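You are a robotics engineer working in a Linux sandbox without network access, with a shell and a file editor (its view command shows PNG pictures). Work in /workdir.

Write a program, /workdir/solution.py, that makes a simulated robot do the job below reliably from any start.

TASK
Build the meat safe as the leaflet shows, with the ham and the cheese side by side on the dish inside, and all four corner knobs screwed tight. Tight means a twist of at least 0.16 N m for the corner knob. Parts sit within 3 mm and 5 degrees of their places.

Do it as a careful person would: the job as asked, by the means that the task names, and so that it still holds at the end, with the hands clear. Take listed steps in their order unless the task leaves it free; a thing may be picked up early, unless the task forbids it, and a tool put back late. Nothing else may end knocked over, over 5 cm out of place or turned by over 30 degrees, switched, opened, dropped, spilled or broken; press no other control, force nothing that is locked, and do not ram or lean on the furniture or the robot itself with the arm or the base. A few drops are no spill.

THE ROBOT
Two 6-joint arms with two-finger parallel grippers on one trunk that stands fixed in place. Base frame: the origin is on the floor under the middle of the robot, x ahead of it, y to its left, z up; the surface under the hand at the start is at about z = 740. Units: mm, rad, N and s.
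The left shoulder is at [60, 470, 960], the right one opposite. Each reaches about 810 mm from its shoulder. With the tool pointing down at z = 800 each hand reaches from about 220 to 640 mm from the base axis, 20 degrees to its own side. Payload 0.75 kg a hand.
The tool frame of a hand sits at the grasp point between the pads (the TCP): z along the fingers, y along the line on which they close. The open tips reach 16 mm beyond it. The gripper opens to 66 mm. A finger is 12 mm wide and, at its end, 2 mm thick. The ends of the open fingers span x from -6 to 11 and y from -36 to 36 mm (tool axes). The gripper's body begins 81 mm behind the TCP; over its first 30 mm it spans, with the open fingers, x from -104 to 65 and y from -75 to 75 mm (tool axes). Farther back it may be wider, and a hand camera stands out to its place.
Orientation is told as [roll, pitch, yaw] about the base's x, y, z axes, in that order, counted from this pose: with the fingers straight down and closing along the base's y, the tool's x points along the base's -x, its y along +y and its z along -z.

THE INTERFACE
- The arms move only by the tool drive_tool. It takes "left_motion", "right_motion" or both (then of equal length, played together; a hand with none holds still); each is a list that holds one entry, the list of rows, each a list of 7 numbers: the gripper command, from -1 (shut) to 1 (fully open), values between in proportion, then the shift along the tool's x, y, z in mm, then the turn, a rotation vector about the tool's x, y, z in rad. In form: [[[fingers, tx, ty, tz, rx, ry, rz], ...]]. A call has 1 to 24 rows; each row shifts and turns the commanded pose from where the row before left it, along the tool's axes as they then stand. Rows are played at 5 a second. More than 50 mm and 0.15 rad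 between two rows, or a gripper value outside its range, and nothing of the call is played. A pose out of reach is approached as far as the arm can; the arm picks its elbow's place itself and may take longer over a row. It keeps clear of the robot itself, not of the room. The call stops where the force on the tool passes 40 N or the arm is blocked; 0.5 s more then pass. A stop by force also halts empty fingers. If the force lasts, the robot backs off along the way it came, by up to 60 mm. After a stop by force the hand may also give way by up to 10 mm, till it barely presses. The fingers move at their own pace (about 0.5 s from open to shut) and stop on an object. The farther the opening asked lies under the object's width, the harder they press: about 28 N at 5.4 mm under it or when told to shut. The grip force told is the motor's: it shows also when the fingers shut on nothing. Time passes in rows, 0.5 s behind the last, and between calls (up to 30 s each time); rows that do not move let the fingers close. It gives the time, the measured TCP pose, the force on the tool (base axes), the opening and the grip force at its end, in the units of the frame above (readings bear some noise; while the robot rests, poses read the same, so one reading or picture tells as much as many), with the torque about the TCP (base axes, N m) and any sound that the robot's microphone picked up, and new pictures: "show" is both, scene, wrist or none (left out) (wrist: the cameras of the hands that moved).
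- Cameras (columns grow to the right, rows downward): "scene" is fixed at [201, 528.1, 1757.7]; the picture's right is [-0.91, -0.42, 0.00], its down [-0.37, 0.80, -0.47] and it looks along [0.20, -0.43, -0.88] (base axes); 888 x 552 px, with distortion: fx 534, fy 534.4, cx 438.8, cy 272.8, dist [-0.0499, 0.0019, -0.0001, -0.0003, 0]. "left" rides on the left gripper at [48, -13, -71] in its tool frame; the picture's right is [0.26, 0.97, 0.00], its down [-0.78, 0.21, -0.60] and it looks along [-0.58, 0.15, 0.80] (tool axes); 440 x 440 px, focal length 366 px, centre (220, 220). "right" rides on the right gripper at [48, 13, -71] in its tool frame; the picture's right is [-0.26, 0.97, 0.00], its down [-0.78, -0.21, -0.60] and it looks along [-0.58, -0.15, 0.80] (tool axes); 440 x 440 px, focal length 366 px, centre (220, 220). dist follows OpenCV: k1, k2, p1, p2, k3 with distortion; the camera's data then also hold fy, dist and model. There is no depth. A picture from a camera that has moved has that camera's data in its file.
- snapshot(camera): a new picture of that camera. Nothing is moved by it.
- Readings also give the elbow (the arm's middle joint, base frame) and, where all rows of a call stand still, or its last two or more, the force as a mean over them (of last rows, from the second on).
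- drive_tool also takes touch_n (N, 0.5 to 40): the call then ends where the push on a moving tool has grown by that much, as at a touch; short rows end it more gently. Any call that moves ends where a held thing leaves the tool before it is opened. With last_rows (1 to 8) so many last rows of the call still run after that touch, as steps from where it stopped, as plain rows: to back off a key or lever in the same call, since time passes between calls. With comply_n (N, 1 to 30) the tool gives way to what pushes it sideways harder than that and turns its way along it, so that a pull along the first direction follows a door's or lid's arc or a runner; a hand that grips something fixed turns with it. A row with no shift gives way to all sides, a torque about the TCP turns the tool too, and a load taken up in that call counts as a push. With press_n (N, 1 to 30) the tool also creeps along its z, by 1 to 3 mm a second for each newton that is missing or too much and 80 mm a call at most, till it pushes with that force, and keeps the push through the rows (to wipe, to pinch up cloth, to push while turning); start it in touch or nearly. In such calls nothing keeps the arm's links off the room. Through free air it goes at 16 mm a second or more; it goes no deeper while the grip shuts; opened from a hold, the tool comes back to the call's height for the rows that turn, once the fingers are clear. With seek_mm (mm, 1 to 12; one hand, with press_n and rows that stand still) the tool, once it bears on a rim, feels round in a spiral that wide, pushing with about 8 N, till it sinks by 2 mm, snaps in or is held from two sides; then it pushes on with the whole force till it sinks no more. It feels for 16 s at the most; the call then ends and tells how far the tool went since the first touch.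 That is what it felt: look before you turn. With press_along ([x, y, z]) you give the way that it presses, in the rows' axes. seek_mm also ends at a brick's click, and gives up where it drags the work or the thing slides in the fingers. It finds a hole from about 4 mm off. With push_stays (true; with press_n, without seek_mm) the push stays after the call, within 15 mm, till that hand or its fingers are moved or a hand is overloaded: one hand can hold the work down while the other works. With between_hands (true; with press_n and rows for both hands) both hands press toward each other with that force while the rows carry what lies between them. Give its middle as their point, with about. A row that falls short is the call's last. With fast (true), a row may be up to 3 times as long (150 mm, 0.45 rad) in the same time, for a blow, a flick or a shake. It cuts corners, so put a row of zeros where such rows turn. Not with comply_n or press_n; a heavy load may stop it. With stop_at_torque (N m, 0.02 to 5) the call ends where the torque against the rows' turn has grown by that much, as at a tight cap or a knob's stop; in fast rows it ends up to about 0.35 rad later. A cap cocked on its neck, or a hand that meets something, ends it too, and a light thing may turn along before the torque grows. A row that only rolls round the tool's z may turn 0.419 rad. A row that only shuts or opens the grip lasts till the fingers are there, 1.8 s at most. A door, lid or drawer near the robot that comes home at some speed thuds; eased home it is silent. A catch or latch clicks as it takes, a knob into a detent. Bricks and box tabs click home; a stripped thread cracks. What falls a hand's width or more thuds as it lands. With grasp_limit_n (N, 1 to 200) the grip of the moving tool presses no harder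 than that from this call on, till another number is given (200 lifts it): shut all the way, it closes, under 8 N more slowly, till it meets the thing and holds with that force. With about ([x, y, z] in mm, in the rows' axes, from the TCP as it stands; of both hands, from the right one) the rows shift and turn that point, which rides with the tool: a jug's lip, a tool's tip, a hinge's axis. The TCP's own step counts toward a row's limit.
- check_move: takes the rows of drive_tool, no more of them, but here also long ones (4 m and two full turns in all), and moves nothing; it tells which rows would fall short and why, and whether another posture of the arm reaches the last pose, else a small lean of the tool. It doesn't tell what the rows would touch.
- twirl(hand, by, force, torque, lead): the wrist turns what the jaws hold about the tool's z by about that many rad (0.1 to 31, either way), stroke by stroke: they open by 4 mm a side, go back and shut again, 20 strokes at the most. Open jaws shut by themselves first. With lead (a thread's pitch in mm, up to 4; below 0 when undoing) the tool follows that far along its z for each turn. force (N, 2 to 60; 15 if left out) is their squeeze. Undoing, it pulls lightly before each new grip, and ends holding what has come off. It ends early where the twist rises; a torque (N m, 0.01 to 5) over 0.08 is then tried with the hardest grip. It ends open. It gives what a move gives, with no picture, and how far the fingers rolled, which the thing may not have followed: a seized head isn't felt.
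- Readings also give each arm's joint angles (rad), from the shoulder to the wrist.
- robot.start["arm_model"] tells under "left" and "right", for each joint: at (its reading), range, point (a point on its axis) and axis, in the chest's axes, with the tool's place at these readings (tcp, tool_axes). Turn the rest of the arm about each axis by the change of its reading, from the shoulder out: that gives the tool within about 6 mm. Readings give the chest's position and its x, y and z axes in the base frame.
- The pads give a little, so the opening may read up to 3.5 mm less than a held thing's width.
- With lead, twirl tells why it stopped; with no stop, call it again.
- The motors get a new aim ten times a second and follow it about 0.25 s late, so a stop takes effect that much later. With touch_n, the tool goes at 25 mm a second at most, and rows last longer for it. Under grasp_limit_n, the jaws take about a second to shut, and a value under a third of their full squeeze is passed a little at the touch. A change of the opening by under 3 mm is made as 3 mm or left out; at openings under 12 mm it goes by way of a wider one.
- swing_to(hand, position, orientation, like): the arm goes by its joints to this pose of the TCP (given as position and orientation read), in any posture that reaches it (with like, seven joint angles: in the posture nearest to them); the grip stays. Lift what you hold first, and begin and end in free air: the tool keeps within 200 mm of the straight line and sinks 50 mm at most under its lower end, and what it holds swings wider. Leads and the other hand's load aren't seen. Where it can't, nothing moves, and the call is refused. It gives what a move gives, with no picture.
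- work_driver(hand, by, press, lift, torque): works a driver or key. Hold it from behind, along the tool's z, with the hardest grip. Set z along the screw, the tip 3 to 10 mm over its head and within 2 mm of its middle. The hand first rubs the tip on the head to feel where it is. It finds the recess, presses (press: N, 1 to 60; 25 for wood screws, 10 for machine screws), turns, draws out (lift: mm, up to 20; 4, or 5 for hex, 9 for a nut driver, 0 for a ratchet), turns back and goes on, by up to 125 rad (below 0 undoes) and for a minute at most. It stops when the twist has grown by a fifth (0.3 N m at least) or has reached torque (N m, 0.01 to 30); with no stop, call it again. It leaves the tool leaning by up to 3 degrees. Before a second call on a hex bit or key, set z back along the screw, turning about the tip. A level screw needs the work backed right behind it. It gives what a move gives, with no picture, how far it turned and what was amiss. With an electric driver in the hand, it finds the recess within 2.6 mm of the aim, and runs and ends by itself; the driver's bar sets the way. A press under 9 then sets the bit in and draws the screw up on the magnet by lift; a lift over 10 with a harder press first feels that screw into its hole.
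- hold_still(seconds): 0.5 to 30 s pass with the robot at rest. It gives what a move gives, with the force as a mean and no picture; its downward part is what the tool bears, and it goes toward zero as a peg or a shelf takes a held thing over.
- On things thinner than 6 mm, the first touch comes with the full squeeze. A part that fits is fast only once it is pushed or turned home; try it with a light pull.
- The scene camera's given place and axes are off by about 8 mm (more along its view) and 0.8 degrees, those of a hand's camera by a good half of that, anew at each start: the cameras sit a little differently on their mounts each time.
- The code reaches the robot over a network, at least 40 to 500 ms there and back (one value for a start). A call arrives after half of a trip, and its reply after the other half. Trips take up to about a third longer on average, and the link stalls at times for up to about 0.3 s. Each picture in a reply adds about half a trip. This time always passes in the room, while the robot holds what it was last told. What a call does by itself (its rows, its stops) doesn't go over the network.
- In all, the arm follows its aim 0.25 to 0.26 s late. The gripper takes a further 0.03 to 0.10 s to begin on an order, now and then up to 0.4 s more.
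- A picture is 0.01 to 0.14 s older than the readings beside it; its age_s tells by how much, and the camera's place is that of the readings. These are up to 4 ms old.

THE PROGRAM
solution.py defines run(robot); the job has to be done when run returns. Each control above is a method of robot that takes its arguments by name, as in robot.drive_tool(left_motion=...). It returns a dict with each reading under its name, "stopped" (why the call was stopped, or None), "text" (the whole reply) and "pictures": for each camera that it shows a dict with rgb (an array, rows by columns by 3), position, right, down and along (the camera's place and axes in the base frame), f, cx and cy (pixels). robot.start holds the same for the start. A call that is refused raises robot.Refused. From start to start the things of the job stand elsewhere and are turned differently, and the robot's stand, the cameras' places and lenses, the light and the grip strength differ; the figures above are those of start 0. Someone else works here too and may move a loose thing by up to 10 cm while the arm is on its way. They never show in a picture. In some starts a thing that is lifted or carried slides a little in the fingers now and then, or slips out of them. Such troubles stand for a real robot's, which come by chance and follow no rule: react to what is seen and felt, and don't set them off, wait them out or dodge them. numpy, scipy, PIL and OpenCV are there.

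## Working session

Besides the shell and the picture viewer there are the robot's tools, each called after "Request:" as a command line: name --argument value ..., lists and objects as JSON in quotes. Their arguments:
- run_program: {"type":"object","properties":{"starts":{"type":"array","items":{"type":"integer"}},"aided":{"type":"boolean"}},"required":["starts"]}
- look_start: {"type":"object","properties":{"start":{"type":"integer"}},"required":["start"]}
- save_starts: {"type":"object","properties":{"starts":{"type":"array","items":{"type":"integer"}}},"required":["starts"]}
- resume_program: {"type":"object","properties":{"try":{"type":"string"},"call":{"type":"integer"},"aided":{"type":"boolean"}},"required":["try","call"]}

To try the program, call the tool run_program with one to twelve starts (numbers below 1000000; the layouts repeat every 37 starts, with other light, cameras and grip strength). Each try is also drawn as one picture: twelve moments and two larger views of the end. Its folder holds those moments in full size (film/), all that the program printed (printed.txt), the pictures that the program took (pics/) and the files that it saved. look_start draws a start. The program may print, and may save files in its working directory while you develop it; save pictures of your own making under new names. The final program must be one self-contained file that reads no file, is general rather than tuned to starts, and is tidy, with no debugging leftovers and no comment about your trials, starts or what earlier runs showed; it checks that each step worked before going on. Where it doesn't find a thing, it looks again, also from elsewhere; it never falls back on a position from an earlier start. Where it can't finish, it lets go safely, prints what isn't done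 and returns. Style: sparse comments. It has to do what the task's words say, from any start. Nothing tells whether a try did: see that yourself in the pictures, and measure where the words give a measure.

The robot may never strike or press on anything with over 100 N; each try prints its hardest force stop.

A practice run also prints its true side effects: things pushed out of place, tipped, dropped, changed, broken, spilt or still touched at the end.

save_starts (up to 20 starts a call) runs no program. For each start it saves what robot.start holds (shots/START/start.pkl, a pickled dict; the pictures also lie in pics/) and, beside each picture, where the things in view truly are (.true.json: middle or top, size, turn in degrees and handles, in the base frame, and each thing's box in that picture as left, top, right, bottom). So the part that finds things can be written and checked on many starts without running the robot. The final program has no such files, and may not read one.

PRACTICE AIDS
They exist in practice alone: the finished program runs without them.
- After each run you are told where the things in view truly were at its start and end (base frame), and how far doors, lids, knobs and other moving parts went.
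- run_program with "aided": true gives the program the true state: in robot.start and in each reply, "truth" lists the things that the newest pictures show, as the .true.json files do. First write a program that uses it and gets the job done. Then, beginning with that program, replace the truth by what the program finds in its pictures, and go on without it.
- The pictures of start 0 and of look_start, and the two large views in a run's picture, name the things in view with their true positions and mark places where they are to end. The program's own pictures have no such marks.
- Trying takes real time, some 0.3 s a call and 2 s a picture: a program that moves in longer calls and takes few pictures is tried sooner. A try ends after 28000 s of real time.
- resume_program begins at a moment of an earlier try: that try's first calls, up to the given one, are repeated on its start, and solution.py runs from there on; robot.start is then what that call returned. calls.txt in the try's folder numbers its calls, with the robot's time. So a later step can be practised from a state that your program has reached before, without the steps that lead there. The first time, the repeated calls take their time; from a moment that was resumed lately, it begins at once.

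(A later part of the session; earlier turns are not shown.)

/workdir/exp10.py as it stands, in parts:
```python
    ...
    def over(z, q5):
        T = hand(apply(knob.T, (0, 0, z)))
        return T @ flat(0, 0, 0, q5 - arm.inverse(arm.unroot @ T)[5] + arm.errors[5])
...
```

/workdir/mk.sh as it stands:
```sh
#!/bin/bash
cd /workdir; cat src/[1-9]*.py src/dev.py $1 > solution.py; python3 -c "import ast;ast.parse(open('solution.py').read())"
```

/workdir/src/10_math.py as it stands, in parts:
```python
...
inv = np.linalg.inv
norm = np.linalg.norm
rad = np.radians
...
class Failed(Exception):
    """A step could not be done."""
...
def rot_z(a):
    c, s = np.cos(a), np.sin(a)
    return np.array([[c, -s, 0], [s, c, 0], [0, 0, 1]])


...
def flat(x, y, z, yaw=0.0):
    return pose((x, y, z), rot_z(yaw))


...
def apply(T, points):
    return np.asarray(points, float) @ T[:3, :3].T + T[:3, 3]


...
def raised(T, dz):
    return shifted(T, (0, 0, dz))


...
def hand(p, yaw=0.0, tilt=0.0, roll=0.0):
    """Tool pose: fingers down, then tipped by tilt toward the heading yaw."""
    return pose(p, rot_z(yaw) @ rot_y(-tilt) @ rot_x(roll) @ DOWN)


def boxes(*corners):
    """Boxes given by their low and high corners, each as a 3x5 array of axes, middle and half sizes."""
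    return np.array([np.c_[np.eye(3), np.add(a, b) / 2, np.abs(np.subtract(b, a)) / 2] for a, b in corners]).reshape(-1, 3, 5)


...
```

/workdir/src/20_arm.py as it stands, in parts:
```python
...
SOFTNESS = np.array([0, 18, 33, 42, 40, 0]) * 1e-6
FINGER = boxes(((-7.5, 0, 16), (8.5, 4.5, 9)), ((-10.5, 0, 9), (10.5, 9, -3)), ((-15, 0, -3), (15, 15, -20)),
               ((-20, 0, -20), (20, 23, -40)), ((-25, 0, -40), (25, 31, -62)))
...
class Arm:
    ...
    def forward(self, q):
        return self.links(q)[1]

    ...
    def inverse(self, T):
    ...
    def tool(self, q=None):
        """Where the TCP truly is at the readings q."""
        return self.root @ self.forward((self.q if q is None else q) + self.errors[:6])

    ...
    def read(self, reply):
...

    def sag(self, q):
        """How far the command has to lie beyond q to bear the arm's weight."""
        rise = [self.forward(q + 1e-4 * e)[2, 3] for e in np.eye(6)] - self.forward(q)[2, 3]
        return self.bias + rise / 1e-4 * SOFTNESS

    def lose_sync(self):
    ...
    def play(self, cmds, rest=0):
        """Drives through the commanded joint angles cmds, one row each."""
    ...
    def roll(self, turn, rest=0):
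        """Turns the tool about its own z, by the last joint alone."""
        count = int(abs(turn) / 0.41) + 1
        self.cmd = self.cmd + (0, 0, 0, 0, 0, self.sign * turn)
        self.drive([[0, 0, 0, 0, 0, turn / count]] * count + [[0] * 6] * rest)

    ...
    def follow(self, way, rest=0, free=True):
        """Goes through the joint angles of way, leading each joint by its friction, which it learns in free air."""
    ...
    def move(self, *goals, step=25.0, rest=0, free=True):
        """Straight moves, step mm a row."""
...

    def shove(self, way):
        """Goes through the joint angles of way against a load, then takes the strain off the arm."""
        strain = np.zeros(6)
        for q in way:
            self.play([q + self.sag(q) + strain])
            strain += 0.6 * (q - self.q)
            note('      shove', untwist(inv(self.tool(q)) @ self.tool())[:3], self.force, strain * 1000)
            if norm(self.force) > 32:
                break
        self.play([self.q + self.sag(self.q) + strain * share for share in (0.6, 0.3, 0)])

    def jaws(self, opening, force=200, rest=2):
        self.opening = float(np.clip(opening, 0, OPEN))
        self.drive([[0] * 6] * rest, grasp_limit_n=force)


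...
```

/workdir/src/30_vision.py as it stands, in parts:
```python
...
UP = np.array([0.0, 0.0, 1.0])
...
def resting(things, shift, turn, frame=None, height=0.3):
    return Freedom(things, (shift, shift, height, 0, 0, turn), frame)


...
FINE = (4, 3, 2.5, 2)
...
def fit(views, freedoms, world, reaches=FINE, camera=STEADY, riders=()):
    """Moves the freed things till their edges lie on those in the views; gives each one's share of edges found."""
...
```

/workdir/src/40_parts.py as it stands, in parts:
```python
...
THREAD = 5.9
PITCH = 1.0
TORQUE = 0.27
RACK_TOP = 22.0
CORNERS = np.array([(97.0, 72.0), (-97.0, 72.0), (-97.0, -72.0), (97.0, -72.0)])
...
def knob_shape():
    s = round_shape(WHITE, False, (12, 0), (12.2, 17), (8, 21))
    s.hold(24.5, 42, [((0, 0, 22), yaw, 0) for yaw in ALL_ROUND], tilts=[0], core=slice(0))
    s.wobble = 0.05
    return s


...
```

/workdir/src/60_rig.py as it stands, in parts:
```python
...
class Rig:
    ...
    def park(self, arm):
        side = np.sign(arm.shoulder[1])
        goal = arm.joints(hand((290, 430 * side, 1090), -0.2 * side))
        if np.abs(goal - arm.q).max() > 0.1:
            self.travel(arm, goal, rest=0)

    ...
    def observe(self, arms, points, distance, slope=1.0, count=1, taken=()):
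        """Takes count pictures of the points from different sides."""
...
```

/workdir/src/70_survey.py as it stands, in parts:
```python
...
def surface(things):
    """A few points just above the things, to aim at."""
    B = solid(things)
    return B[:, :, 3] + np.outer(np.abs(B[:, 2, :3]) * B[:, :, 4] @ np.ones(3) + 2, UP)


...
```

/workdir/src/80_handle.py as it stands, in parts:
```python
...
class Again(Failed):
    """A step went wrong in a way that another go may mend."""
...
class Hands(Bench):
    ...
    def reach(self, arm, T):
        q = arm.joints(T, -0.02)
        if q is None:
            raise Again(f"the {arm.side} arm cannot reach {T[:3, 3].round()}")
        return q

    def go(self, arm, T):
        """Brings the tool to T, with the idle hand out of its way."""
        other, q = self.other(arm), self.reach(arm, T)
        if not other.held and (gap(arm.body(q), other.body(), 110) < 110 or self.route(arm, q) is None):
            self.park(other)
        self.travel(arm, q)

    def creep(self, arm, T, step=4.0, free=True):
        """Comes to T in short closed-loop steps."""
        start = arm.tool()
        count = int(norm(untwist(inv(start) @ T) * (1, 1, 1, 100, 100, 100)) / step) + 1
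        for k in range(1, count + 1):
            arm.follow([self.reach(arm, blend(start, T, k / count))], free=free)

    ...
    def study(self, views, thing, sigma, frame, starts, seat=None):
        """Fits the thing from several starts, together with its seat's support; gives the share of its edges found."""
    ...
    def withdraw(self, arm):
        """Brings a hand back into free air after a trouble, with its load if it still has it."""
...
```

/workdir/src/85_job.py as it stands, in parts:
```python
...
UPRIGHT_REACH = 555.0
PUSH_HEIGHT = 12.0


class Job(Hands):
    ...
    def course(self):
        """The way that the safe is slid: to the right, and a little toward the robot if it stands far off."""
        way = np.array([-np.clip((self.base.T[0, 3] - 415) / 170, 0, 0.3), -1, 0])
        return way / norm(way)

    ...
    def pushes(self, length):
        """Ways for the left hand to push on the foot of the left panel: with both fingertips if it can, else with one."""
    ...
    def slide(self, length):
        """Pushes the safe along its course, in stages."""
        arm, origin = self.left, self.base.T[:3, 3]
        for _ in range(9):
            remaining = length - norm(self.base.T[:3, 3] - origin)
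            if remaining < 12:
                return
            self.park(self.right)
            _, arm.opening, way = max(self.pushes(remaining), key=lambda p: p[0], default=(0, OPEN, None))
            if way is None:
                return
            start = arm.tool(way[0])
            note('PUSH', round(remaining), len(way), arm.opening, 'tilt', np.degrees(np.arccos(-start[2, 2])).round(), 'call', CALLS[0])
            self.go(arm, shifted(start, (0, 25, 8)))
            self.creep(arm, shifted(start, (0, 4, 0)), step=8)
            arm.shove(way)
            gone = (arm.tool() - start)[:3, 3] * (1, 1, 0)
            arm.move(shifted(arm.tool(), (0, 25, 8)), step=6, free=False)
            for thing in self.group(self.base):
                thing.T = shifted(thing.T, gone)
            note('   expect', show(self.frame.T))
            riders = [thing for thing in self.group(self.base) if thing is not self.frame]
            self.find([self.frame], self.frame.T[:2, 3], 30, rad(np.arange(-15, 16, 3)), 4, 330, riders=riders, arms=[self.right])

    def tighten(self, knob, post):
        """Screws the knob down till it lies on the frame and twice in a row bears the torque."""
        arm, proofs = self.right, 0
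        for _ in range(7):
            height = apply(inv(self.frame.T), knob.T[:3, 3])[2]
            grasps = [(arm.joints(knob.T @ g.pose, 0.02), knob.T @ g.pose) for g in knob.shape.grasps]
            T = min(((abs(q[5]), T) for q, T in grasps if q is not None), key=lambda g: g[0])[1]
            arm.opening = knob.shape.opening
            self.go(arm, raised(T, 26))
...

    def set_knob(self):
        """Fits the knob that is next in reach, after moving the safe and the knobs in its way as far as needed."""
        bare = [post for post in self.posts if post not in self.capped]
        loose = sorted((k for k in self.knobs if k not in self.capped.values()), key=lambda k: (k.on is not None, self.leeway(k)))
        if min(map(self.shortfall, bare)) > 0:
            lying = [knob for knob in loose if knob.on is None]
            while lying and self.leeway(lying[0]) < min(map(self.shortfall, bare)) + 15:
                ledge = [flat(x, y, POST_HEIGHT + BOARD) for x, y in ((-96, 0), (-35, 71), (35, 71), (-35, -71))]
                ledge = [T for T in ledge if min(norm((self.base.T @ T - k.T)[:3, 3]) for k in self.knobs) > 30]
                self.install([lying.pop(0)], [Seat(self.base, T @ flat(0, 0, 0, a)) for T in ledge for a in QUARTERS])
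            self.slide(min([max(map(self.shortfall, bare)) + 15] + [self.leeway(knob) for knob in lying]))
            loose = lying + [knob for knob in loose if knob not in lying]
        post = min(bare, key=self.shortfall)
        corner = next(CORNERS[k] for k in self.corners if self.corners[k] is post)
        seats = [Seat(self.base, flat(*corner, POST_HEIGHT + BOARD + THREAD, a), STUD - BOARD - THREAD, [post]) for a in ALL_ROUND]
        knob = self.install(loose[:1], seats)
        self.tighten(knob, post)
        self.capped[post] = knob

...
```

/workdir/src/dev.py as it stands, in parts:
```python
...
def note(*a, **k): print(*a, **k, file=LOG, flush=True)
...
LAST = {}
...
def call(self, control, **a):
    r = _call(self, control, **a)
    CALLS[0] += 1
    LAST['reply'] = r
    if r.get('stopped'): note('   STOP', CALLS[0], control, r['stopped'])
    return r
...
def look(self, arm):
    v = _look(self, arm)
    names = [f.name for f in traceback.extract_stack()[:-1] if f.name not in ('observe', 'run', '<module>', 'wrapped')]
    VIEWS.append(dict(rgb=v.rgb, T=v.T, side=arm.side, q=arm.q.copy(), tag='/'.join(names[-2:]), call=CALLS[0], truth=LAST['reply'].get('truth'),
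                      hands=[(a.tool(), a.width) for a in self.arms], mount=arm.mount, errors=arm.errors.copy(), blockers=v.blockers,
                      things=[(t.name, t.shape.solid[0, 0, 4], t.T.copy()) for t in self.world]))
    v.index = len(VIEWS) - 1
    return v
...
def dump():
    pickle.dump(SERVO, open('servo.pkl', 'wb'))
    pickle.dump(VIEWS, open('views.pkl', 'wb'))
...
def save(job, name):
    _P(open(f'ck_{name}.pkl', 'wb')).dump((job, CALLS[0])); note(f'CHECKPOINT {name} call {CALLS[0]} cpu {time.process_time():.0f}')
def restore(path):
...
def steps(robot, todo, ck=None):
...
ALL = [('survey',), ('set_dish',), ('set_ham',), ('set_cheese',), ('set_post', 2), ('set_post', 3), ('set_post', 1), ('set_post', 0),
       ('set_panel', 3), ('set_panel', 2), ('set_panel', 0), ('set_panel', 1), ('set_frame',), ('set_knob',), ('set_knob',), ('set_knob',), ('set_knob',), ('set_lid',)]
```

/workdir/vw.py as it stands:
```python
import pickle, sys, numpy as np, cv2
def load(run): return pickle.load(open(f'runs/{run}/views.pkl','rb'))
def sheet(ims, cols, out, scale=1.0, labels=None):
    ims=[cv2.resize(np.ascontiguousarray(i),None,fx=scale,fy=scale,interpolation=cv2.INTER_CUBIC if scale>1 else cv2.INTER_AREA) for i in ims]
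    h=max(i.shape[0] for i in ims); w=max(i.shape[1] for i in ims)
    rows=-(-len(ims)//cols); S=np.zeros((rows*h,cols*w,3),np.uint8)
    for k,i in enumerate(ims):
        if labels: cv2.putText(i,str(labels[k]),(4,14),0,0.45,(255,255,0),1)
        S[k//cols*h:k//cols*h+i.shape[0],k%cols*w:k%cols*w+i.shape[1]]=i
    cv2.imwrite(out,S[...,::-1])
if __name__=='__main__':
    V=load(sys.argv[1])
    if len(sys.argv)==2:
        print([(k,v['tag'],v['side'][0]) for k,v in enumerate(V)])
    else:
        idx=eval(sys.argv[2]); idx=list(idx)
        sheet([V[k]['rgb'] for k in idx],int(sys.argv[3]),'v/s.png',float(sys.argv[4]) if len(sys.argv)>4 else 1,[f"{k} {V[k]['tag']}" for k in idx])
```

```bash
cd /workdir
python3 - <<'E'
p='src/85_job.py'; s=open(p).read()
a=s.index('    def tighten('); b=s.index('    def set_knob(')
s=s[:a]+'''    def over(self, knob, height, wrist):
        """The right tool's pose, upright at this height over the knob's foot, with its last joint at wrist."""
        arm, T = self.right, hand(knob.T[:3, 3] + height * UP, -np.pi)
        q = arm.inverse(arm.unroot @ T)
        if q is None:
            raise Again("a corner knob is out of reach")
        return T @ flat(0, 0, 0, wrist - q[5] + arm.errors[5])

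    def stroke(self, knob, wrist, turns):
        """Grips the knob and rolls by what turns(twists) says till that is nothing; gives the twists felt."""
        arm, twists = self.right, []
        arm.roll(wrist - arm.q[5])
        fit([self.look(arm)], [resting([knob], 1.5, 0, height=0.05)], self.world, FINE)
        for _ in range(2):
            self.creep(arm, self.over(knob, KNOB_GRIP, wrist))
        arm.jaws(0, rest=4)
        if abs(arm.width - knob.shape.width + 1) > 3:
            raise Again("a corner knob was not between the fingers")
        arm.follow([self.reach(arm, raised(arm.tool(), -PITCH))], free=False)
        start = arm.tool()
        while turns(twists) and arm.q[5] + turns(twists) < abs(wrist) + 0.1 and norm((arm.tool() - start)[:2, 3]) < 2.5:
            arm.roll(turns(twists))
            twists.append(arm.twist)
        note('   stroke', np.round(twists, 2), 'drift', (arm.tool() - start)[:3, 3], 'grip', LAST['reply']['right_gripper_force'])
        knob.T = raised(knob.T, -PITCH * (arm.q[5] - wrist) / 2 / np.pi)
        arm.jaws(knob.shape.opening)
        return twists

    def screw_down(self, knob, height):
        """Spins the knob nearly down, then feels it home till the fingers slip; gives the twist that it bears."""
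        arm = self.right
        arm.opening = knob.shape.opening
        self.park(self.left)
        self.go(arm, self.over(knob, KNOB_GRIP + 24, -2.8))
        arm.move(self.over(knob, KNOB_GRIP + 10, -2.8), step=5)
        spin = 2 * np.pi * (height / PITCH - 0.75)
        for part in np.diff(np.linspace(0, spin, int(spin / 5.6) + 2)) if spin > 1 else ():
            if self.stroke(knob, -2.8, lambda twists: 0 if twists else part)[-1] > 0.2:
                break
        idle = [0.06]
        for _ in range(8):
            twists = self.stroke(knob, -1.1, lambda t: 0 if np.sum(np.array(t) > 0.15) > 5 else 0.1 if max(t + [0]) > 0.13 else 0.35)
            idle += [twist for twist in twists if twist < 0.11]
            if max(twists) > 0.15:
                twists += self.stroke(knob, -1.1, lambda t: 0.08 * (len(t) < 4 or min(np.subtract(t[-1], t[-4:-1])) > 0))
                break
        return np.mean(sorted(twists)[-3:]) - np.median(idle)

    def knob_height(self, knob, seat):
        views = [self.look(self.right)] + self.observe([self.left], surface([knob]), 230, 0.5)
        share = self.study(views, knob, (1, 1, 2, 0.003, 0.003, 0), knob.T, [(0, 0, z, 0, 0, 0) for z in (0, 3, -3, 6)], seat)
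        if share < 0.4:
            raise Again("a corner knob is not on its stud")
        return apply(inv(self.frame.T), knob.T[:3, 3])[2]

    def tighten(self, knob, seat):
        arm, height = self.right, THREAD
        for _ in range(5):
            try:
                twist = self.screw_down(knob, height)
                arm.move(raised(arm.tool(), 24), step=6)
            except (Again, Stopped) as trouble:
                note('TROUBLE', trouble)
                twist = 0
                arm.jaws(knob.shape.opening, rest=4)
                self.withdraw(arm)
            height = self.knob_height(knob, seat)
            note('   twist', round(twist, 3), 'height', round(height, 2))
            if twist > TIGHT + 0.02 and height < 1.2:
                return
        raise Failed("a corner knob is not tight")

'''+s[b:]
s=s.replace("self.tighten(knob, post)","self.tighten(knob, seats[0])")
open(p,'w').write(s)
p='src/40_parts.py'; s=open(p).read()
s=s.replace("TORQUE = 0.27\n","TIGHT = 0.16\nKNOB_GRIP = 22.0\n").replace("[((0, 0, 22), yaw, 0)","[((0, 0, KNOB_GRIP), yaw, 0)")
open(p,'w').write(s)
E
cat > exp8.py <<'E'

def run(robot):
    LAST['robot'] = robot
    job = restore('/workdir/runs/022_start25/ck_set_knob1.pkl')
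    save(job, 'tmp')
    steps(robot, ALL[-4:], 'ck_tmp.pkl')
E
./mk.sh exp8.py
```

```text
(no output)
```

Request:
resume_program --try "022_start25" --call 819 --aided true

```text
start 25: the program ran to its end; ended at 2379 s after 557 calls; force stops 0; side effects: none; picture: runs/027_start25/film.png
truly, at the start (base frame, mm): safe base middle [378.0, -47.0, 754.0], turned -88.0 degrees; larder dish middle [552.0, 8.0, 749.0], turned -91.0 degrees; piece of ham middle [574.0, -129.0, 759.0], turned -38.0 degrees; small cheese middle [650.0, -275.0, 758.0], turned -21.0 degrees; corner post middle [331.0, 140.0, 829.0], turned -95.0 degrees; corner post middle [391.0, 135.0, 829.0], turned 175.0 degrees; corner post middle [451.0, 130.0, 829.0], turned -95.0 degrees; corner post middle [510.0, 125.0, 829.0], turned -5.0 degrees; long mesh panel middle [369.0, 355.0, 810.0], turned 22.0 degrees; short mesh panel middle [387.0, 311.0, 810.0], turned 22.0 degrees; long mesh panel middle [405.0, 266.0, 810.0], turned 22.0 degrees; short mesh panel middle [424.0, 222.0, 810.0], turned 22.0 degrees; top frame middle [377.0, -331.0, 746.0], turned -89.0 degrees; mesh lid middle [638.0, -431.0, 759.0], turned 67.0 degrees; corner knob middle [366.0, -523.0, 750.0], turned -100.0 degrees; corner knob middle [442.0, -604.0, 750.0], turned -115.0 degrees
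truly, at the end (base frame, mm): safe base middle [382.0, -180.0, 754.0], turned -86.0 degrees; larder dish middle [382.0, -179.0, 774.0], turned -86.0 degrees; piece of ham middle [380.0, -137.0, 788.0], turned -87.0 degrees; small cheese middle [384.0, -208.0, 787.0], turned -79.0 degrees; corner post middle [304.0, -88.0, 834.0], turned -89.0 degrees; corner post middle [460.0, -272.0, 834.0], turned 91.0 degrees; corner post middle [447.0, -79.0, 834.0], turned -179.0 degrees; corner post middle [316.0, -281.0, 834.0], turned 1.0 degrees; long mesh panel middle [310.0, -185.0, 831.0], turned 94.0 degrees; short mesh panel middle [375.0, -83.0, 831.0], turned 4.0 degrees; long mesh panel middle [453.0, -176.0, 831.0], turned -86.0 degrees; short mesh panel middle [388.0, -276.0, 831.0], turned -176.0 degrees; top frame middle [381.0, -180.0, 900.0], turned 94.0 degrees; mesh lid middle [381.0, -181.0, 918.0], turned 94.0 degrees; corner knob middle [460.0, -272.0, 916.0], turned -41.0 degrees; corner knob middle [447.0, -79.0, 916.0], turned -27.0 degrees
```

```bash
cd /workdir && grep -v "refind\|study\|find " runs/027_start25/log.txt | cut -c1-220
```

```text
CHECKPOINT tmp call 819 cpu 12
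PLAN knob right 0.5 tilt 0 [ 0.  0. 22.]   call 819
   shut 23.8 miss [-0.02 -0.64 -0.85  0.23 -0.03 -0.08]
   try 0 15:-2.1(0.6) 12:-1.3(0.8) 11:-4.3(0.6) 3:-0.7(0.8) -1:+1.5(0.2) -2:+2.1(0.3) [-0.7 -1.1  4. ]
   sits? across 0.3 up 0.1 turn 0.0
   sits? across 0.7 up 0.4 turn 0.0
   stroke [0.04] drift [ 0.42  0.04 -0.87] grip 27.5
   stroke [0.03] drift [-1.19  0.37 -0.54] grip 26.6
   stroke [0.09] drift [ 0.18 -0.75 -0.62] grip 26.7
   stroke [0.06] drift [-0.11 -0.29 -1.01] grip 27.2
   stroke [0.05] drift [ 0.07 -0.37 -1.04] grip 26.8
   stroke [0.06] drift [-0.28 -0.71 -0.69] grip 26.8
   stroke [0.05 0.05 0.06 0.02 0.09 0.09] drift [-0.43  0.2  -0.12] grip 27.3
   stroke [0.09 0.05 0.05 0.1  0.06 0.06] drift [-0.51  1.67 -0.59] grip 26.6
   stroke [0.06 0.1  0.11 0.2  0.23 0.22 0.27 0.32 0.28] drift [-1.64  0.03 -0.17] grip 27.3
   stroke [0.09 0.22 0.35 0.29] drift [-0.13 -0.85 -0.26] grip 26.3
   twist 0.259 height 1.06
CHECKPOINT set_knob2 call 971 cpu 36
PUSH 138 24 66.0 tilt 50.0 call 973
      shove [ 1.66  0.54 -3.02] [-1.2  1.1  1.3] [ 1.75  5.42 -8.06 -6.63  4.65  7.51]
      shove [ 1.75  4.24 -5.76] [-4.6  9.6  6. ] [  9.76  12.04 -15.12  -9.23   5.53  14.44]
      shove [ 4.38  6.01 -8.36] [-10.3  22.   14.2] [ 25.01  18.44 -22.21   1.08  -0.6   13.79]
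      shove [ 1.51  8.43 -5.08] [-5.4 15.7 10.5] [ 35.68  21.27 -22.48   0.59   0.39  12.96]
      shove [ 0.17  9.26 -3.3 ] [-4.1 14.2 10.2] [ 44.39  21.65 -18.99  -4.24   3.18  13.38]
      shove [ 2.22 10.17 -5.52] [-5.9 22.7 15.4] [ 57.8   23.05 -18.05  -4.07   1.63  11.62]
      shove [-0.01 10.12 -2.57] [-2.9 18.9 14. ] [ 65.76  22.47 -11.19  -2.1    7.54   0.77]
      shove [ 3.18 10.45 -6.13] [-4.  24.4 17. ] [ 79.83  24.68 -11.72   0.04   6.88  -3.22]
      shove [-0.23  8.   -1.99] [ 1.9 14.8 11.2] [85.63 24.43 -8.32 -7.56 12.07  2.12]
      shove [ 1.86  8.55 -4.43] [-2.2 24.6 16.9] [96.12 25.84 -6.92 -2.88 12.12 -0.26]
      shove [ 2.36  8.77 -4.66] [-2.5 27.  16.5] [107.12  27.31  -5.72   3.92  12.06  -6.  ]
      shove [-3.03  2.16  1.35] [ 2.  15.1 10.7] [106.39  25.     1.37   3.14  13.26  -9.6 ]
      shove [ 0.67  2.65 -2.36] [-2.7 24.6 18.2] [110.79  26.74   0.49   6.86  11.23  -9.78]
      shove [-2.31  0.52  1.44] [ 0.2 20.4 14.6] [108.85  25.15   6.89  14.2   13.28 -15.83]
      shove [ 0.31  0.77 -1.94] [-1.2 23.3 16.5] [110.72  28.     4.67  19.    12.98 -16.  ]
      shove [-1.98 -1.49  1.3 ] [ 0.5 19.3 14.5] [108.41  26.92   4.98   6.47  11.55  -2.7 ]
      shove [-2.35 -1.95  0.72] [ 0.7 19.2 15.6] [104.74  28.25   7.    13.77  13.99 -15.38]
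      shove [-2.2  -2.22  0.87] [-0.7 21.1 16.7] [101.86  28.58   8.08  12.75  13.21 -17.76]
      shove [-0.03 -1.29 -1.37] [-4.2 25.8 20.8] [102.74  30.96   4.33  10.7    8.97 -14.88]
   expect [ 378.2 -152.9  905.3] yaw -87.3 lean 0.2
PUSH 33 7 66.0 tilt 50.0 call 1006
      shove [-0.41  3.49 -2.85] [-1.6  2.4  1.3] [ 4.09  3.11 -1.22  1.75 -0.13  1.44]
      shove [ 0.87  6.29 -4.23] [-5.1 10.7  6.2] [11.91  6.29 -2.45  6.13 -1.4  -1.87]
      shove [ 2.4   8.29 -6.15] [-7.9 18.5 10.6] [ 23.48  10.66  -2.56  29.02  -5.65 -19.62]
      shove [ 1.08 10.31 -4.64] [-5.4 19.4 12.3] [ 34.77  11.85  -0.14  33.57  -7.32 -23.48]
      shove [ 0.66 10.56 -4.31] [-2.8 15.6 10.2] [ 44.32  13.63   1.81  36.31  -3.72 -28.21]
      shove [ 1.91 11.78 -5.29] [-5.3 22.2 13.3] [ 57.14  15.14   0.76  26.75  -4.46 -18.52]
      shove [ 0.88 11.42 -3.55] [ 0.1 15.1  9.9] [ 67.44  14.53   5.14  28.    -2.32 -24.74]
   expect [ 383.5 -183.1  905.4] yaw -87.4 lean 0.2
PLAN knob right 0.2 tilt 0 [ 0.  0. 22.]   call 1026
   shut 23.9 miss [-1.28 -1.76  0.41  0.17 -0.06 -0.34]
   try 0 15:+3.9(1.9) 12:-0.2(2.7) 11:-0.8(2.5) 10:+0.4(1.6) 10:-0.5(1.5) 10:-1.0(1.3) 10:-0.7(0.5) 3:-0.6(0.6) -1:+1.8(0.7) -2:+2.4(1.1) [-0.1  1.9  9.2]
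   sits? across 0.7 up 0.3 turn 0.0
   sits? across 0.6 up 0.3 turn 0.0
   stroke [0.06] drift [-0.12  0.14 -0.96] grip 27.1
   stroke [0.04] drift [-0.54 -1.4  -0.18] grip 27.1
   stroke [0.05] drift [-0.47  0.43 -1.  ] grip 27.1
   stroke [0.07] drift [-0.03 -0.58 -0.85] grip 27.2
   stroke [0.05] drift [ 0.65 -0.55 -0.71] grip 27.2
   stroke [0.07] drift [ 0.69 -0.19 -1.04] grip 26.9
   stroke [0.03 0.09 0.01 0.05 0.07 0.1 ] drift [ 0.23 -1.88 -0.03] grip 27.3
   stroke [0.06 0.04 0.04 0.03 0.07 0.06] drift [-0.51  0.58 -0.43] grip 26.6
   stroke [0.08 0.09 0.11 0.18 0.16 0.25 0.31 0.29 0.24] drift [-3.34  0.25 -0.45] grip 27.4
   stroke [0.1  0.2  0.33 0.34 0.27] drift [ 0.56 -1.58 -0.82] grip 26.6
   twist 0.266 height -0.1
CHECKPOINT set_knob3 call 1181 cpu 49
PLAN knob right 1.0 tilt 0 [ 0.  0. 22.]   call 1181
   shut 23.9 miss [-0.46 -1.5   1.21  0.07 -0.03 -0.25]
   try 0 15:+5.2(3.3) 12:-2.7(1.3) 11:-3.6(1.4) 10:-2.5(1.4) 10:+0.1(1.0) 3:-0.8(0.7) -1:+1.9(0.5) -2:+2.4(0.1) [-1.  -0.8  3.9]
   sits? across 0.3 up 0.3 turn 0.0
   sits? across 0.2 up 0.2 turn 0.0
   stroke [0.03] drift [-0.75  0.47 -0.98] grip 27.2
   stroke [0.06] drift [-1.53  0.64 -0.16] grip 27.4
   stroke [0.06] drift [ 0.17 -0.28 -0.87] grip 27.3
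   stroke [0.07] drift [-0.8  -0.3  -0.39] grip 27.0
   stroke [0.01] drift [-0.51 -0.64 -0.12] grip 26.9
   stroke [0.06] drift [ 0.11  0.19 -1.05] grip 27.3
   stroke [0.05 0.06 0.06 0.04 0.08 0.06] drift [ 0.06 -0.58 -0.6 ] grip 27.2
   stroke [0.06 0.06 0.06 0.05 0.08 0.07] drift [-1.03  0.29 -0.06] grip 27.1
   stroke [0.06 0.07 0.14 0.17 0.23 0.24 0.3  0.36 0.27] drift [ 1.98 -1.42 -0.49] grip 26.8
   stroke [0.3  0.18 0.23 0.16] drift [-0.11  0.52 -0.07] grip 26.7
   twist 0.262 height 0.07
CHECKPOINT set_knob4 call 1335 cpu 56
PLAN lid right 0.1 tilt 11 [ 0.   0.  28.5]   call 1335
   shut 21.9 miss [-2.31 -2.57 -2.68  0.28 -0.31 -0.  ]
   try 0 15:+0.5(2.3) 12:+2.0(1.8) 11:+3.2(2.2) 10:+2.3(1.5) 10:-1.2(1.4) 10:-1.3(0.5) 2:-1.3(2.3) -2:+0.6(1.5) -2:+1.1(1.3) [-3.8 -1.9 -0.1]
   sits? across 0.6 up -0.8 turn 0.2
   sits? across 1.1 up -1.1 turn 0.2
CHECKPOINT set_lid call 1376 cpu 72
```

View /workdir/runs/027_start25/film.png

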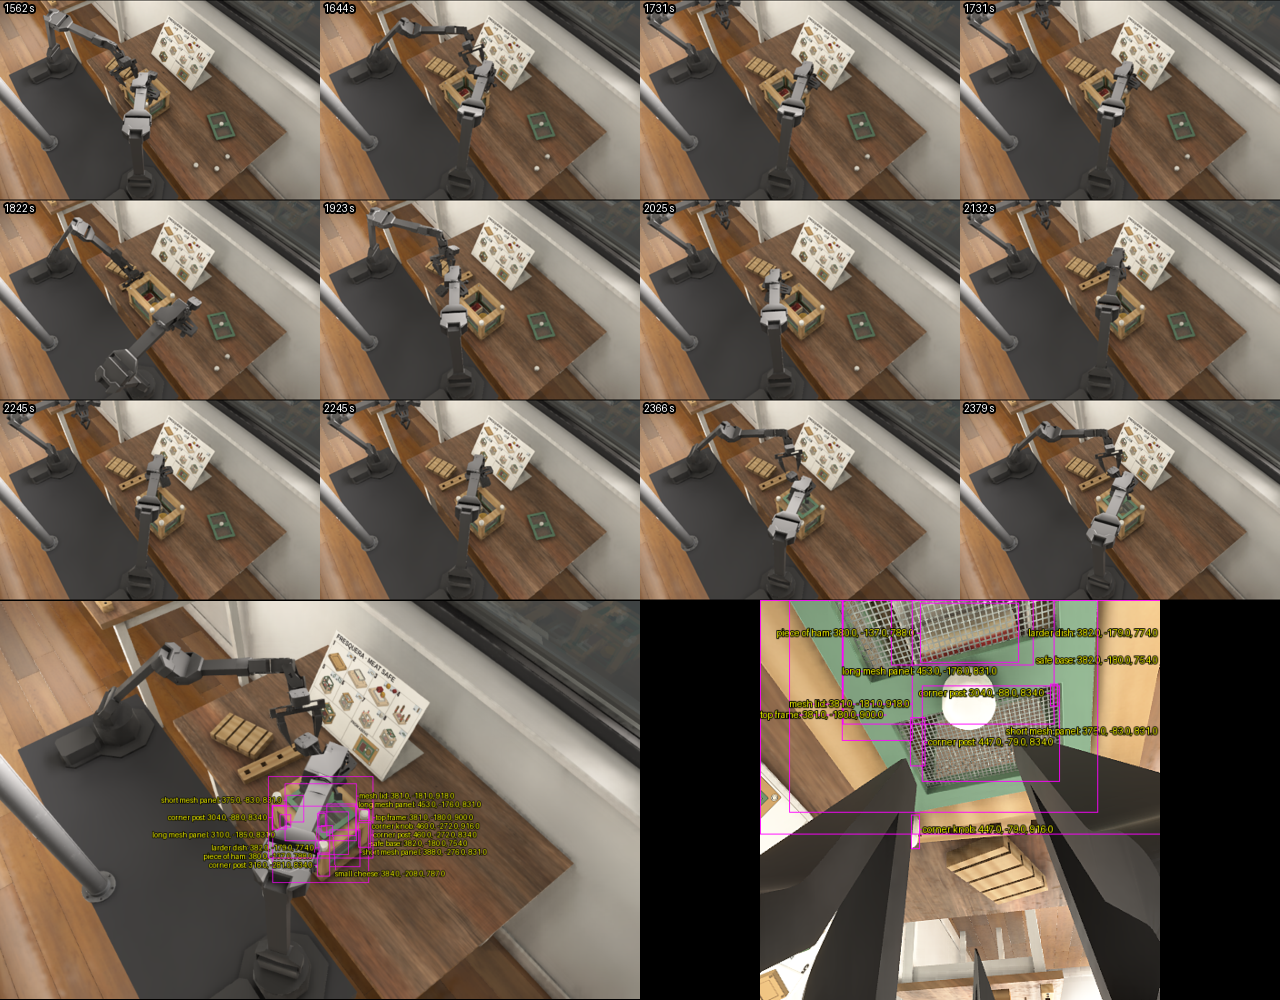

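```bash
cd /workdir && cat > b5.py <<'E'
from off import *
import sys
last=None
for i,d in enumerate(load(sys.argv[1])):
    g=lambda n:next((t for t in d['truth'] or [] if n in t['name']),None)
    di,h,c=g('dish'),g('ham'),g('cheese')
    if di and (h or c):
        R=rot_z(-rad(di['yaw']))
        row=(di['centre'],di['yaw'],[(R@np.subtract(t['centre'],di['centre']))[:2].round().tolist() for t in (h,c) if t])
        if row!=last: print(i,d['call'],d['tag'],*row)
        last=row
E
python3 b5.py 027_start25 | awk 'NR%2==1' | head -40
```

```text
0 822 install/pick [381.0, -44.0, 774.0] -87.0 [[-36.0, 2.0], [35.0, 0.0]]
23 1001 slide/find [376.0, -150.0, 774.0] -88.0 [[-41.0, 0.0], [30.0, 1.0]]
```

```bash
cd /workdir && cat > b6.py <<'E'
from off import *
import re
j=restore('runs/027_start25/ck_set_knob2.pkl'); arm=j.left
_,op,way=max(j.pushes(138),key=lambda p:p[0])
L=[l for l in open('runs/027_start25/log.txt') if 'shove' in l][:19]
prev=np.zeros(6); X=[];Y=[]
for q,l in zip(way,L):
    e,F,s=[np.array(x.split(),float) for x in re.findall(r'\[([^\]]*)\]',l)]
    s=s/1000; dq=(s-prev)/0.6; defl=prev+dq; prev=s
    J=np.array([(arm.forward(q+1e-5*k)-arm.forward(q))[:3,3]/1e-5 for k in np.eye(6)]).T/1000
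    tau=-J.T@F; X.append(defl); Y.append(tau); print(defl*1000,tau)
X,Y=np.array(X),np.array(Y); print([(X[:,k]@Y[:,k])/(X[:,k]@X[:,k]) for k in range(6)])
E
python3 b6.py
```

```text
[  2.92   9.03 -13.43 -11.05   7.75  12.52] [-0.13  0.36 -0.27  0.07 -0.18  0.  ]
[ 15.1   16.45 -19.83 -10.96   6.12  19.06] [ 1.15  1.32 -2.04  0.43 -0.27  0.  ]
[ 35.18  22.71 -26.94   7.95  -4.69  13.36] [ 2.67  3.34 -4.45  0.93 -0.66  0.  ]
[ 42.79  23.16 -22.66   0.26   1.05  12.41] [ 2.67  2.86 -2.48  0.48 -0.25  0.  ]
[ 50.2   21.9  -16.66  -7.46   5.04  13.66] [ 2.72  3.08 -1.8   0.33 -0.19  0.  ]
[ 66.74  23.98 -17.42  -3.96   0.6   10.45] [ 4.59  4.6  -2.92  0.53 -0.14  0.  ]
[71.07 22.08 -6.62 -0.79 11.48 -6.46] [ 4.66  4.75 -1.5   0.23  0.05  0.  ]
[ 89.21  26.15 -12.07   1.47   6.44  -5.88] [ 5.88  5.6  -2.28  0.37  0.12  0.  ]
[ 89.5   24.26  -6.05 -12.63  15.53   5.68] [ 5.48  4.44  0.04 -0.1   0.65  0.  ]
[103.11  26.78  -5.99   0.24  12.15  -1.85] [ 6.71  5.87 -1.8   0.27  0.4   0.  ]
[114.45  28.29  -4.92   8.45  12.02  -9.83] [ 7.32  5.39 -2.58  0.42  0.58  0.  ]
[105.9   23.46   6.1    2.62  14.06 -12.  ] [ 5.66  4.26 -0.11 -0.04  0.74  0.  ]
[113.72  27.9   -0.1    9.34   9.88  -9.9 ] [ 6.45  6.73 -1.37  0.21  0.18  0.  ]
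[107.56  24.09  11.16  19.09  14.65 -19.86] [ 6.49  5.65 -0.65  0.08  0.58  0.  ]
[111.97  29.9    3.19  22.2   12.78 -16.11] [ 6.73  6.26 -1.09  0.17  0.43  0.  ]
[106.87  26.2    5.19  -1.88  10.6    6.17] [ 6.3   5.88 -0.23  0.03  0.55  0.  ]
[102.29  29.14   8.35  18.64  15.62 -23.83] [ 6.37  6.62  0.25 -0.05  0.5   0.  ]
[ 99.94  28.8    8.8   12.07  12.69 -19.35] [ 6.27  6.92 -0.15  0.04  0.32  0.  ]
[103.33  32.55   1.83   9.33   6.14 -12.96] [ 5.98  8.4  -0.71  0.15 -0.23  0.  ]
[np.float64(61.00815986907791), np.float64(204.32697096325634), np.float64(115.11151733826176), np.float64(5.005663705911651), np.float64(31.022314139285445), np.float64(0.0)]
```

```bash
cd /workdir && python3 - <<'E'
p='src/20_arm.py'; s=open(p).read()
a=s.index('    def shove('); b=s.index('    def jaws(')
s=s[:a]+'''    def shove(self, way, force, step):
        """Pushes a load along the joint angles of way in steps of about step mm, leading the soft joints by a level force."""
        def strained(q, F):
            return q + self.sag(q) + F @ self.jacobian(q) / STIFFNESS

        parts = round(norm((self.tool(way[1]) - self.tool(way[0]))[:3, 3]) / step)
        way = [a + (b - a) * k / parts for a, b in zip(way, way[1:]) for k in range(1, parts + 1)]
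        before = np.zeros(3)
        for k in range(0, len(way), 24):
            rows = way[k:k + 24]
            self.play([strained(q, before + (force - before) * (n + 1) / len(rows)) for n, q in enumerate(rows)])
            J, miss = self.jacobian(self.q), (self.tool(rows[-1]) - self.tool())[:3, 3]
            note('      shove', miss, self.force, force)
            before, force = force, force + 0.7 * np.r_[np.linalg.solve((J / STIFFNESS @ J.T)[:2, :2], miss[:2]), 0]
            if norm(force) > 30:
                break
        self.play([strained(self.q, before * share) for share in np.linspace(1, 0, 8)])

'''+s[b:]
s=s.replace('''        rise = [self.forward(q + 1e-4 * e)[2, 3] for e in np.eye(6)] - self.forward(q)[2, 3]
        return self.bias + rise / 1e-4 * SOFTNESS
''','''        return self.bias + self.jacobian(q)[2] * SOFTNESS
''').replace('''    def sag(self, q):''','''    def jacobian(self, q):
        return np.array([self.forward(q + 1e-4 * e)[:3, 3] for e in np.eye(6)] - self.forward(q)[:3, 3]).T / 1e-4

    def sag(self, q):''').replace("FINGER = boxes(","STIFFNESS = np.array([61, 200, 115, 25, 30, 20]) * 1e3\nFINGER = boxes(")
open(p,'w').write(s)
p='src/85_job.py'; s=open(p).read()
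s=s.replace("arm.shove(way)","arm.shove(way, 9 * self.course(), PUSH_STEP)").replace("PUSH_HEIGHT = 12.0\n","PUSH_HEIGHT = 12.0\nPUSH_STEP = 1.0\n")
open(p,'w').write(s)
E
cat > exp8.py <<'E'

def food(job):
    for cam in ('right', 'left', 'scene'):
        T = job.call('snapshot', camera=cam)['truth']
        g = lambda n: next((t for t in T if n in t['name']), None)
        di, h, c = g('dish'), g('ham'), g('cheese')
        if di and h and c:
            R = rot_z(-rad(di['yaw']))
            return di['centre'], di['yaw'], [(R @ np.subtract(t['centre'], di['centre']))[:2].round().tolist() for t in (h, c) if t]
def run(robot):
    global PUSH_STEP
    LAST['robot'] = robot
    job = restore('/workdir/runs/027_start25/ck_set_knob2.pkl')
    print(food(job))
    for PUSH_STEP in (1.0, 0.35, 3.0):
        job.slide(85)
        print(PUSH_STEP, food(job))
    dump()
E
./mk.sh exp8.py
```

```text
(no output)
```

Request:
resume_program --try "027_start25" --call 971 --aided true

```text
start 25: the program ran to its end; ended at 1993 s after 65 calls; force stops 0; side effects: none; picture: runs/028_start25/film.png
truly, at the start (base frame, mm): safe base middle [378.0, -47.0, 754.0], turned -88.0 degrees; larder dish middle [552.0, 8.0, 749.0], turned -91.0 degrees; piece of ham middle [574.0, -129.0, 759.0], turned -38.0 degrees; small cheese middle [650.0, -275.0, 758.0], turned -21.0 degrees; corner post middle [331.0, 140.0, 829.0], turned -95.0 degrees; corner post middle [391.0, 135.0, 829.0], turned 175.0 degrees; corner post middle [451.0, 130.0, 829.0], turned -95.0 degrees; corner post middle [510.0, 125.0, 829.0], turned -5.0 degrees; long mesh panel middle [369.0, 355.0, 810.0], turned 22.0 degrees; short mesh panel middle [387.0, 311.0, 810.0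], turned 22.0 degrees; long mesh panel middle [405.0, 266.0, 810.0], turned 22.0 degrees; short mesh panel middle [424.0, 222.0, 810.0], turned 22.0 degrees; top frame middle [377.0, -331.0, 746.0], turned -89.0 degrees; mesh lid middle [638.0, -431.0, 759.0], turned 67.0 degrees; corner knob middle [366.0, -523.0, 750.0], turned -100.0 degrees; corner knob middle [442.0, -604.0, 750.0], turned -115.0 degrees
truly, at the end (base frame, mm): safe base middle [399.0, -301.0, 754.0], turned -87.0 degrees; larder dish middle [399.0, -300.0, 774.0], turned -87.0 degrees; piece of ham middle [398.0, -254.0, 788.0], turned -87.0 degrees; small cheese middle [400.0, -313.0, 787.0], turned -81.0 degrees; corner post middle [323.0, -207.0, 834.0], turned -90.0 degrees; corner post middle [476.0, -394.0, 834.0], turned 90.0 degrees; corner post middle [466.0, -202.0, 834.0], turned -176.0 degrees; corner post middle [332.0, -401.0, 834.0], turned 0.0 degrees; long mesh panel middle [327.0, -305.0, 831.0], turned 93.0 degrees; short mesh panel middle [395.0, -205.0, 831.0], turned 3.0 degrees; long mesh panel middle [471.0, -298.0, 831.0], turned -87.0 degrees; short mesh panel middle [403.0, -397.0, 831.0], turned -177.0 degrees; top frame middle [398.0, -302.0, 900.0], turned 93.0 degrees; mesh lid middle [638.0, -431.0, 759.0], turned 67.0 degrees; corner knob middle [476.0, -395.0, 916.0], turned -34.0 degrees; corner knob middle [442.0, -604.0, 750.0], turned -115.0 degrees
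([381.0, -44.0, 774.0], -87.0, [[-37.0, 2.0], [35.0, 0.0]])
1.0 ([387.0, -132.0, 774.0], -88.0, [[-41.0, 0.0], [26.0, 0.0]])
0.35 ([391.0, -220.0, 774.0], -88.0, [[-45.0, 1.0], [17.0, -1.0]])
3.0 ([399.0, -300.0, 774.0], -87.0, [[-46.0, 1.0], [13.0, 0.0]])
```

```bash
cd /workdir && grep -v "refind\|study" runs/028_start25/log.txt | cut -c1-220
```

```text
PUSH 85 16 66.0 tilt 50.0 call 974
      shove [-5.97 -1.84 -5.63] [-2.9 13.5  3.1] [-0. -9.  0.]
      shove [-0.61 -0.4  -5.55] [-2.4 14.2  2.3] [-1.02 -8.77  0.  ]
      shove [ 0.18  0.62 -6.7 ] [-4.1 14.3  2.9] [-1.09 -8.83  0.  ]
      shove [-0.4  -0.14 -4.76] [-3.5 15.3  2. ] [-1.15 -8.6   0.  ]
   expect [ 379.2 -136.3  905.3] yaw -87.3 lean 0.2
   find top frame 0 0 [ 379.2 -136.3  905.3] yaw -87.3 lean 0.2
   find top frame 1 0 [ 379.2 -136.3  905.3] yaw -87.3 lean 0.2
   find top frame 2 0.95 [ 382.4 -133.8  905.4] yaw -87.4 lean 0.2
   find top frame 3 0.96 [ 382.4 -133.9  905.4] yaw -87.4 lean 0.2
PUSH 85 16 66.0 tilt 50.0 call 993
      shove [-3.37 -0.76 -5.7 ] [-2.6 16.   1.6] [-0. -9.  0.]
      shove [-3.08 -1.71 -5.93] [-2.7 15.7  2. ] [-0.54 -8.72  0.  ]
      shove [-1.29 -0.03 -6.31] [-2.5 15.3  2.2] [-0.84 -8.91  0.  ]
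      shove [ 0.82 -0.5  -6.06] [-2.6 15.5  2.9] [-1.09 -8.68  0.  ]
      shove [ 0.39  2.28 -5.79] [-2.6 15.9  2.6] [-0.83 -9.06  0.  ]
      shove [-0.31  1.51 -4.7 ] [-3.1 16.1  2.8] [-1.19 -8.07  0.  ]
      shove [-3.27  0.5  -4.42] [-2.7 16.3  3. ] [-1.53 -7.29  0.  ]
      shove [-2.81  0.57 -4.41] [-3.4 17.1  4.2] [-2.22 -6.43  0.  ]
      shove [-1.26  1.08 -4.43] [-2.9 16.7  5. ] [-2.83 -5.63  0.  ]
      shove [-3.06  0.17 -4.54] [-3.6 17.4  5.4] [-3.25 -4.86  0.  ]
      shove [-1.55  0.79 -4.3 ] [-2.4 17.7  7.1] [-3.8  -4.21  0.  ]
   expect [ 390.9 -224.8  905.4] yaw -87.4 lean 0.2
   find top frame 0 0 [ 390.9 -224.8  905.4] yaw -87.4 lean 0.2
   find top frame 1 0 [ 390.9 -224.8  905.4] yaw -87.4 lean 0.2
   find top frame 2 0.92 [ 387.  -220.8  905.5] yaw -87.6 lean 0.2
   find top frame 3 0.92 [ 387.  -220.8  905.5] yaw -87.6 lean 0.2
PUSH 85 15 66.0 tilt 61.0 call 1019
      shove [-5.1   3.89 -5.86] [-4.  16.3  4.3] [-0. -9.  0.]
      shove [-10.41  -1.27  -5.13] [-4.1 19.1  7.3] [-2.13 -4.69  0.  ]
   expect [ 402.2 -304.3  905.5] yaw -87.6 lean 0.2
   find top frame 0 0 [ 402.2 -304.3  905.5] yaw -87.6 lean 0.2
   find top frame 1 0 [ 402.2 -304.3  905.5] yaw -87.6 lean 0.2
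   find top frame 2 0.96 [ 395.3 -300.4  905.6] yaw -87.2 lean 0.2
   find top frame 3 0.95 [ 395.8 -300.7  905.7] yaw -87.2 lean 0.2
   find top frame 4 0.96 [ 395.8 -300.7  905.7] yaw -87.2 lean 0.2
```

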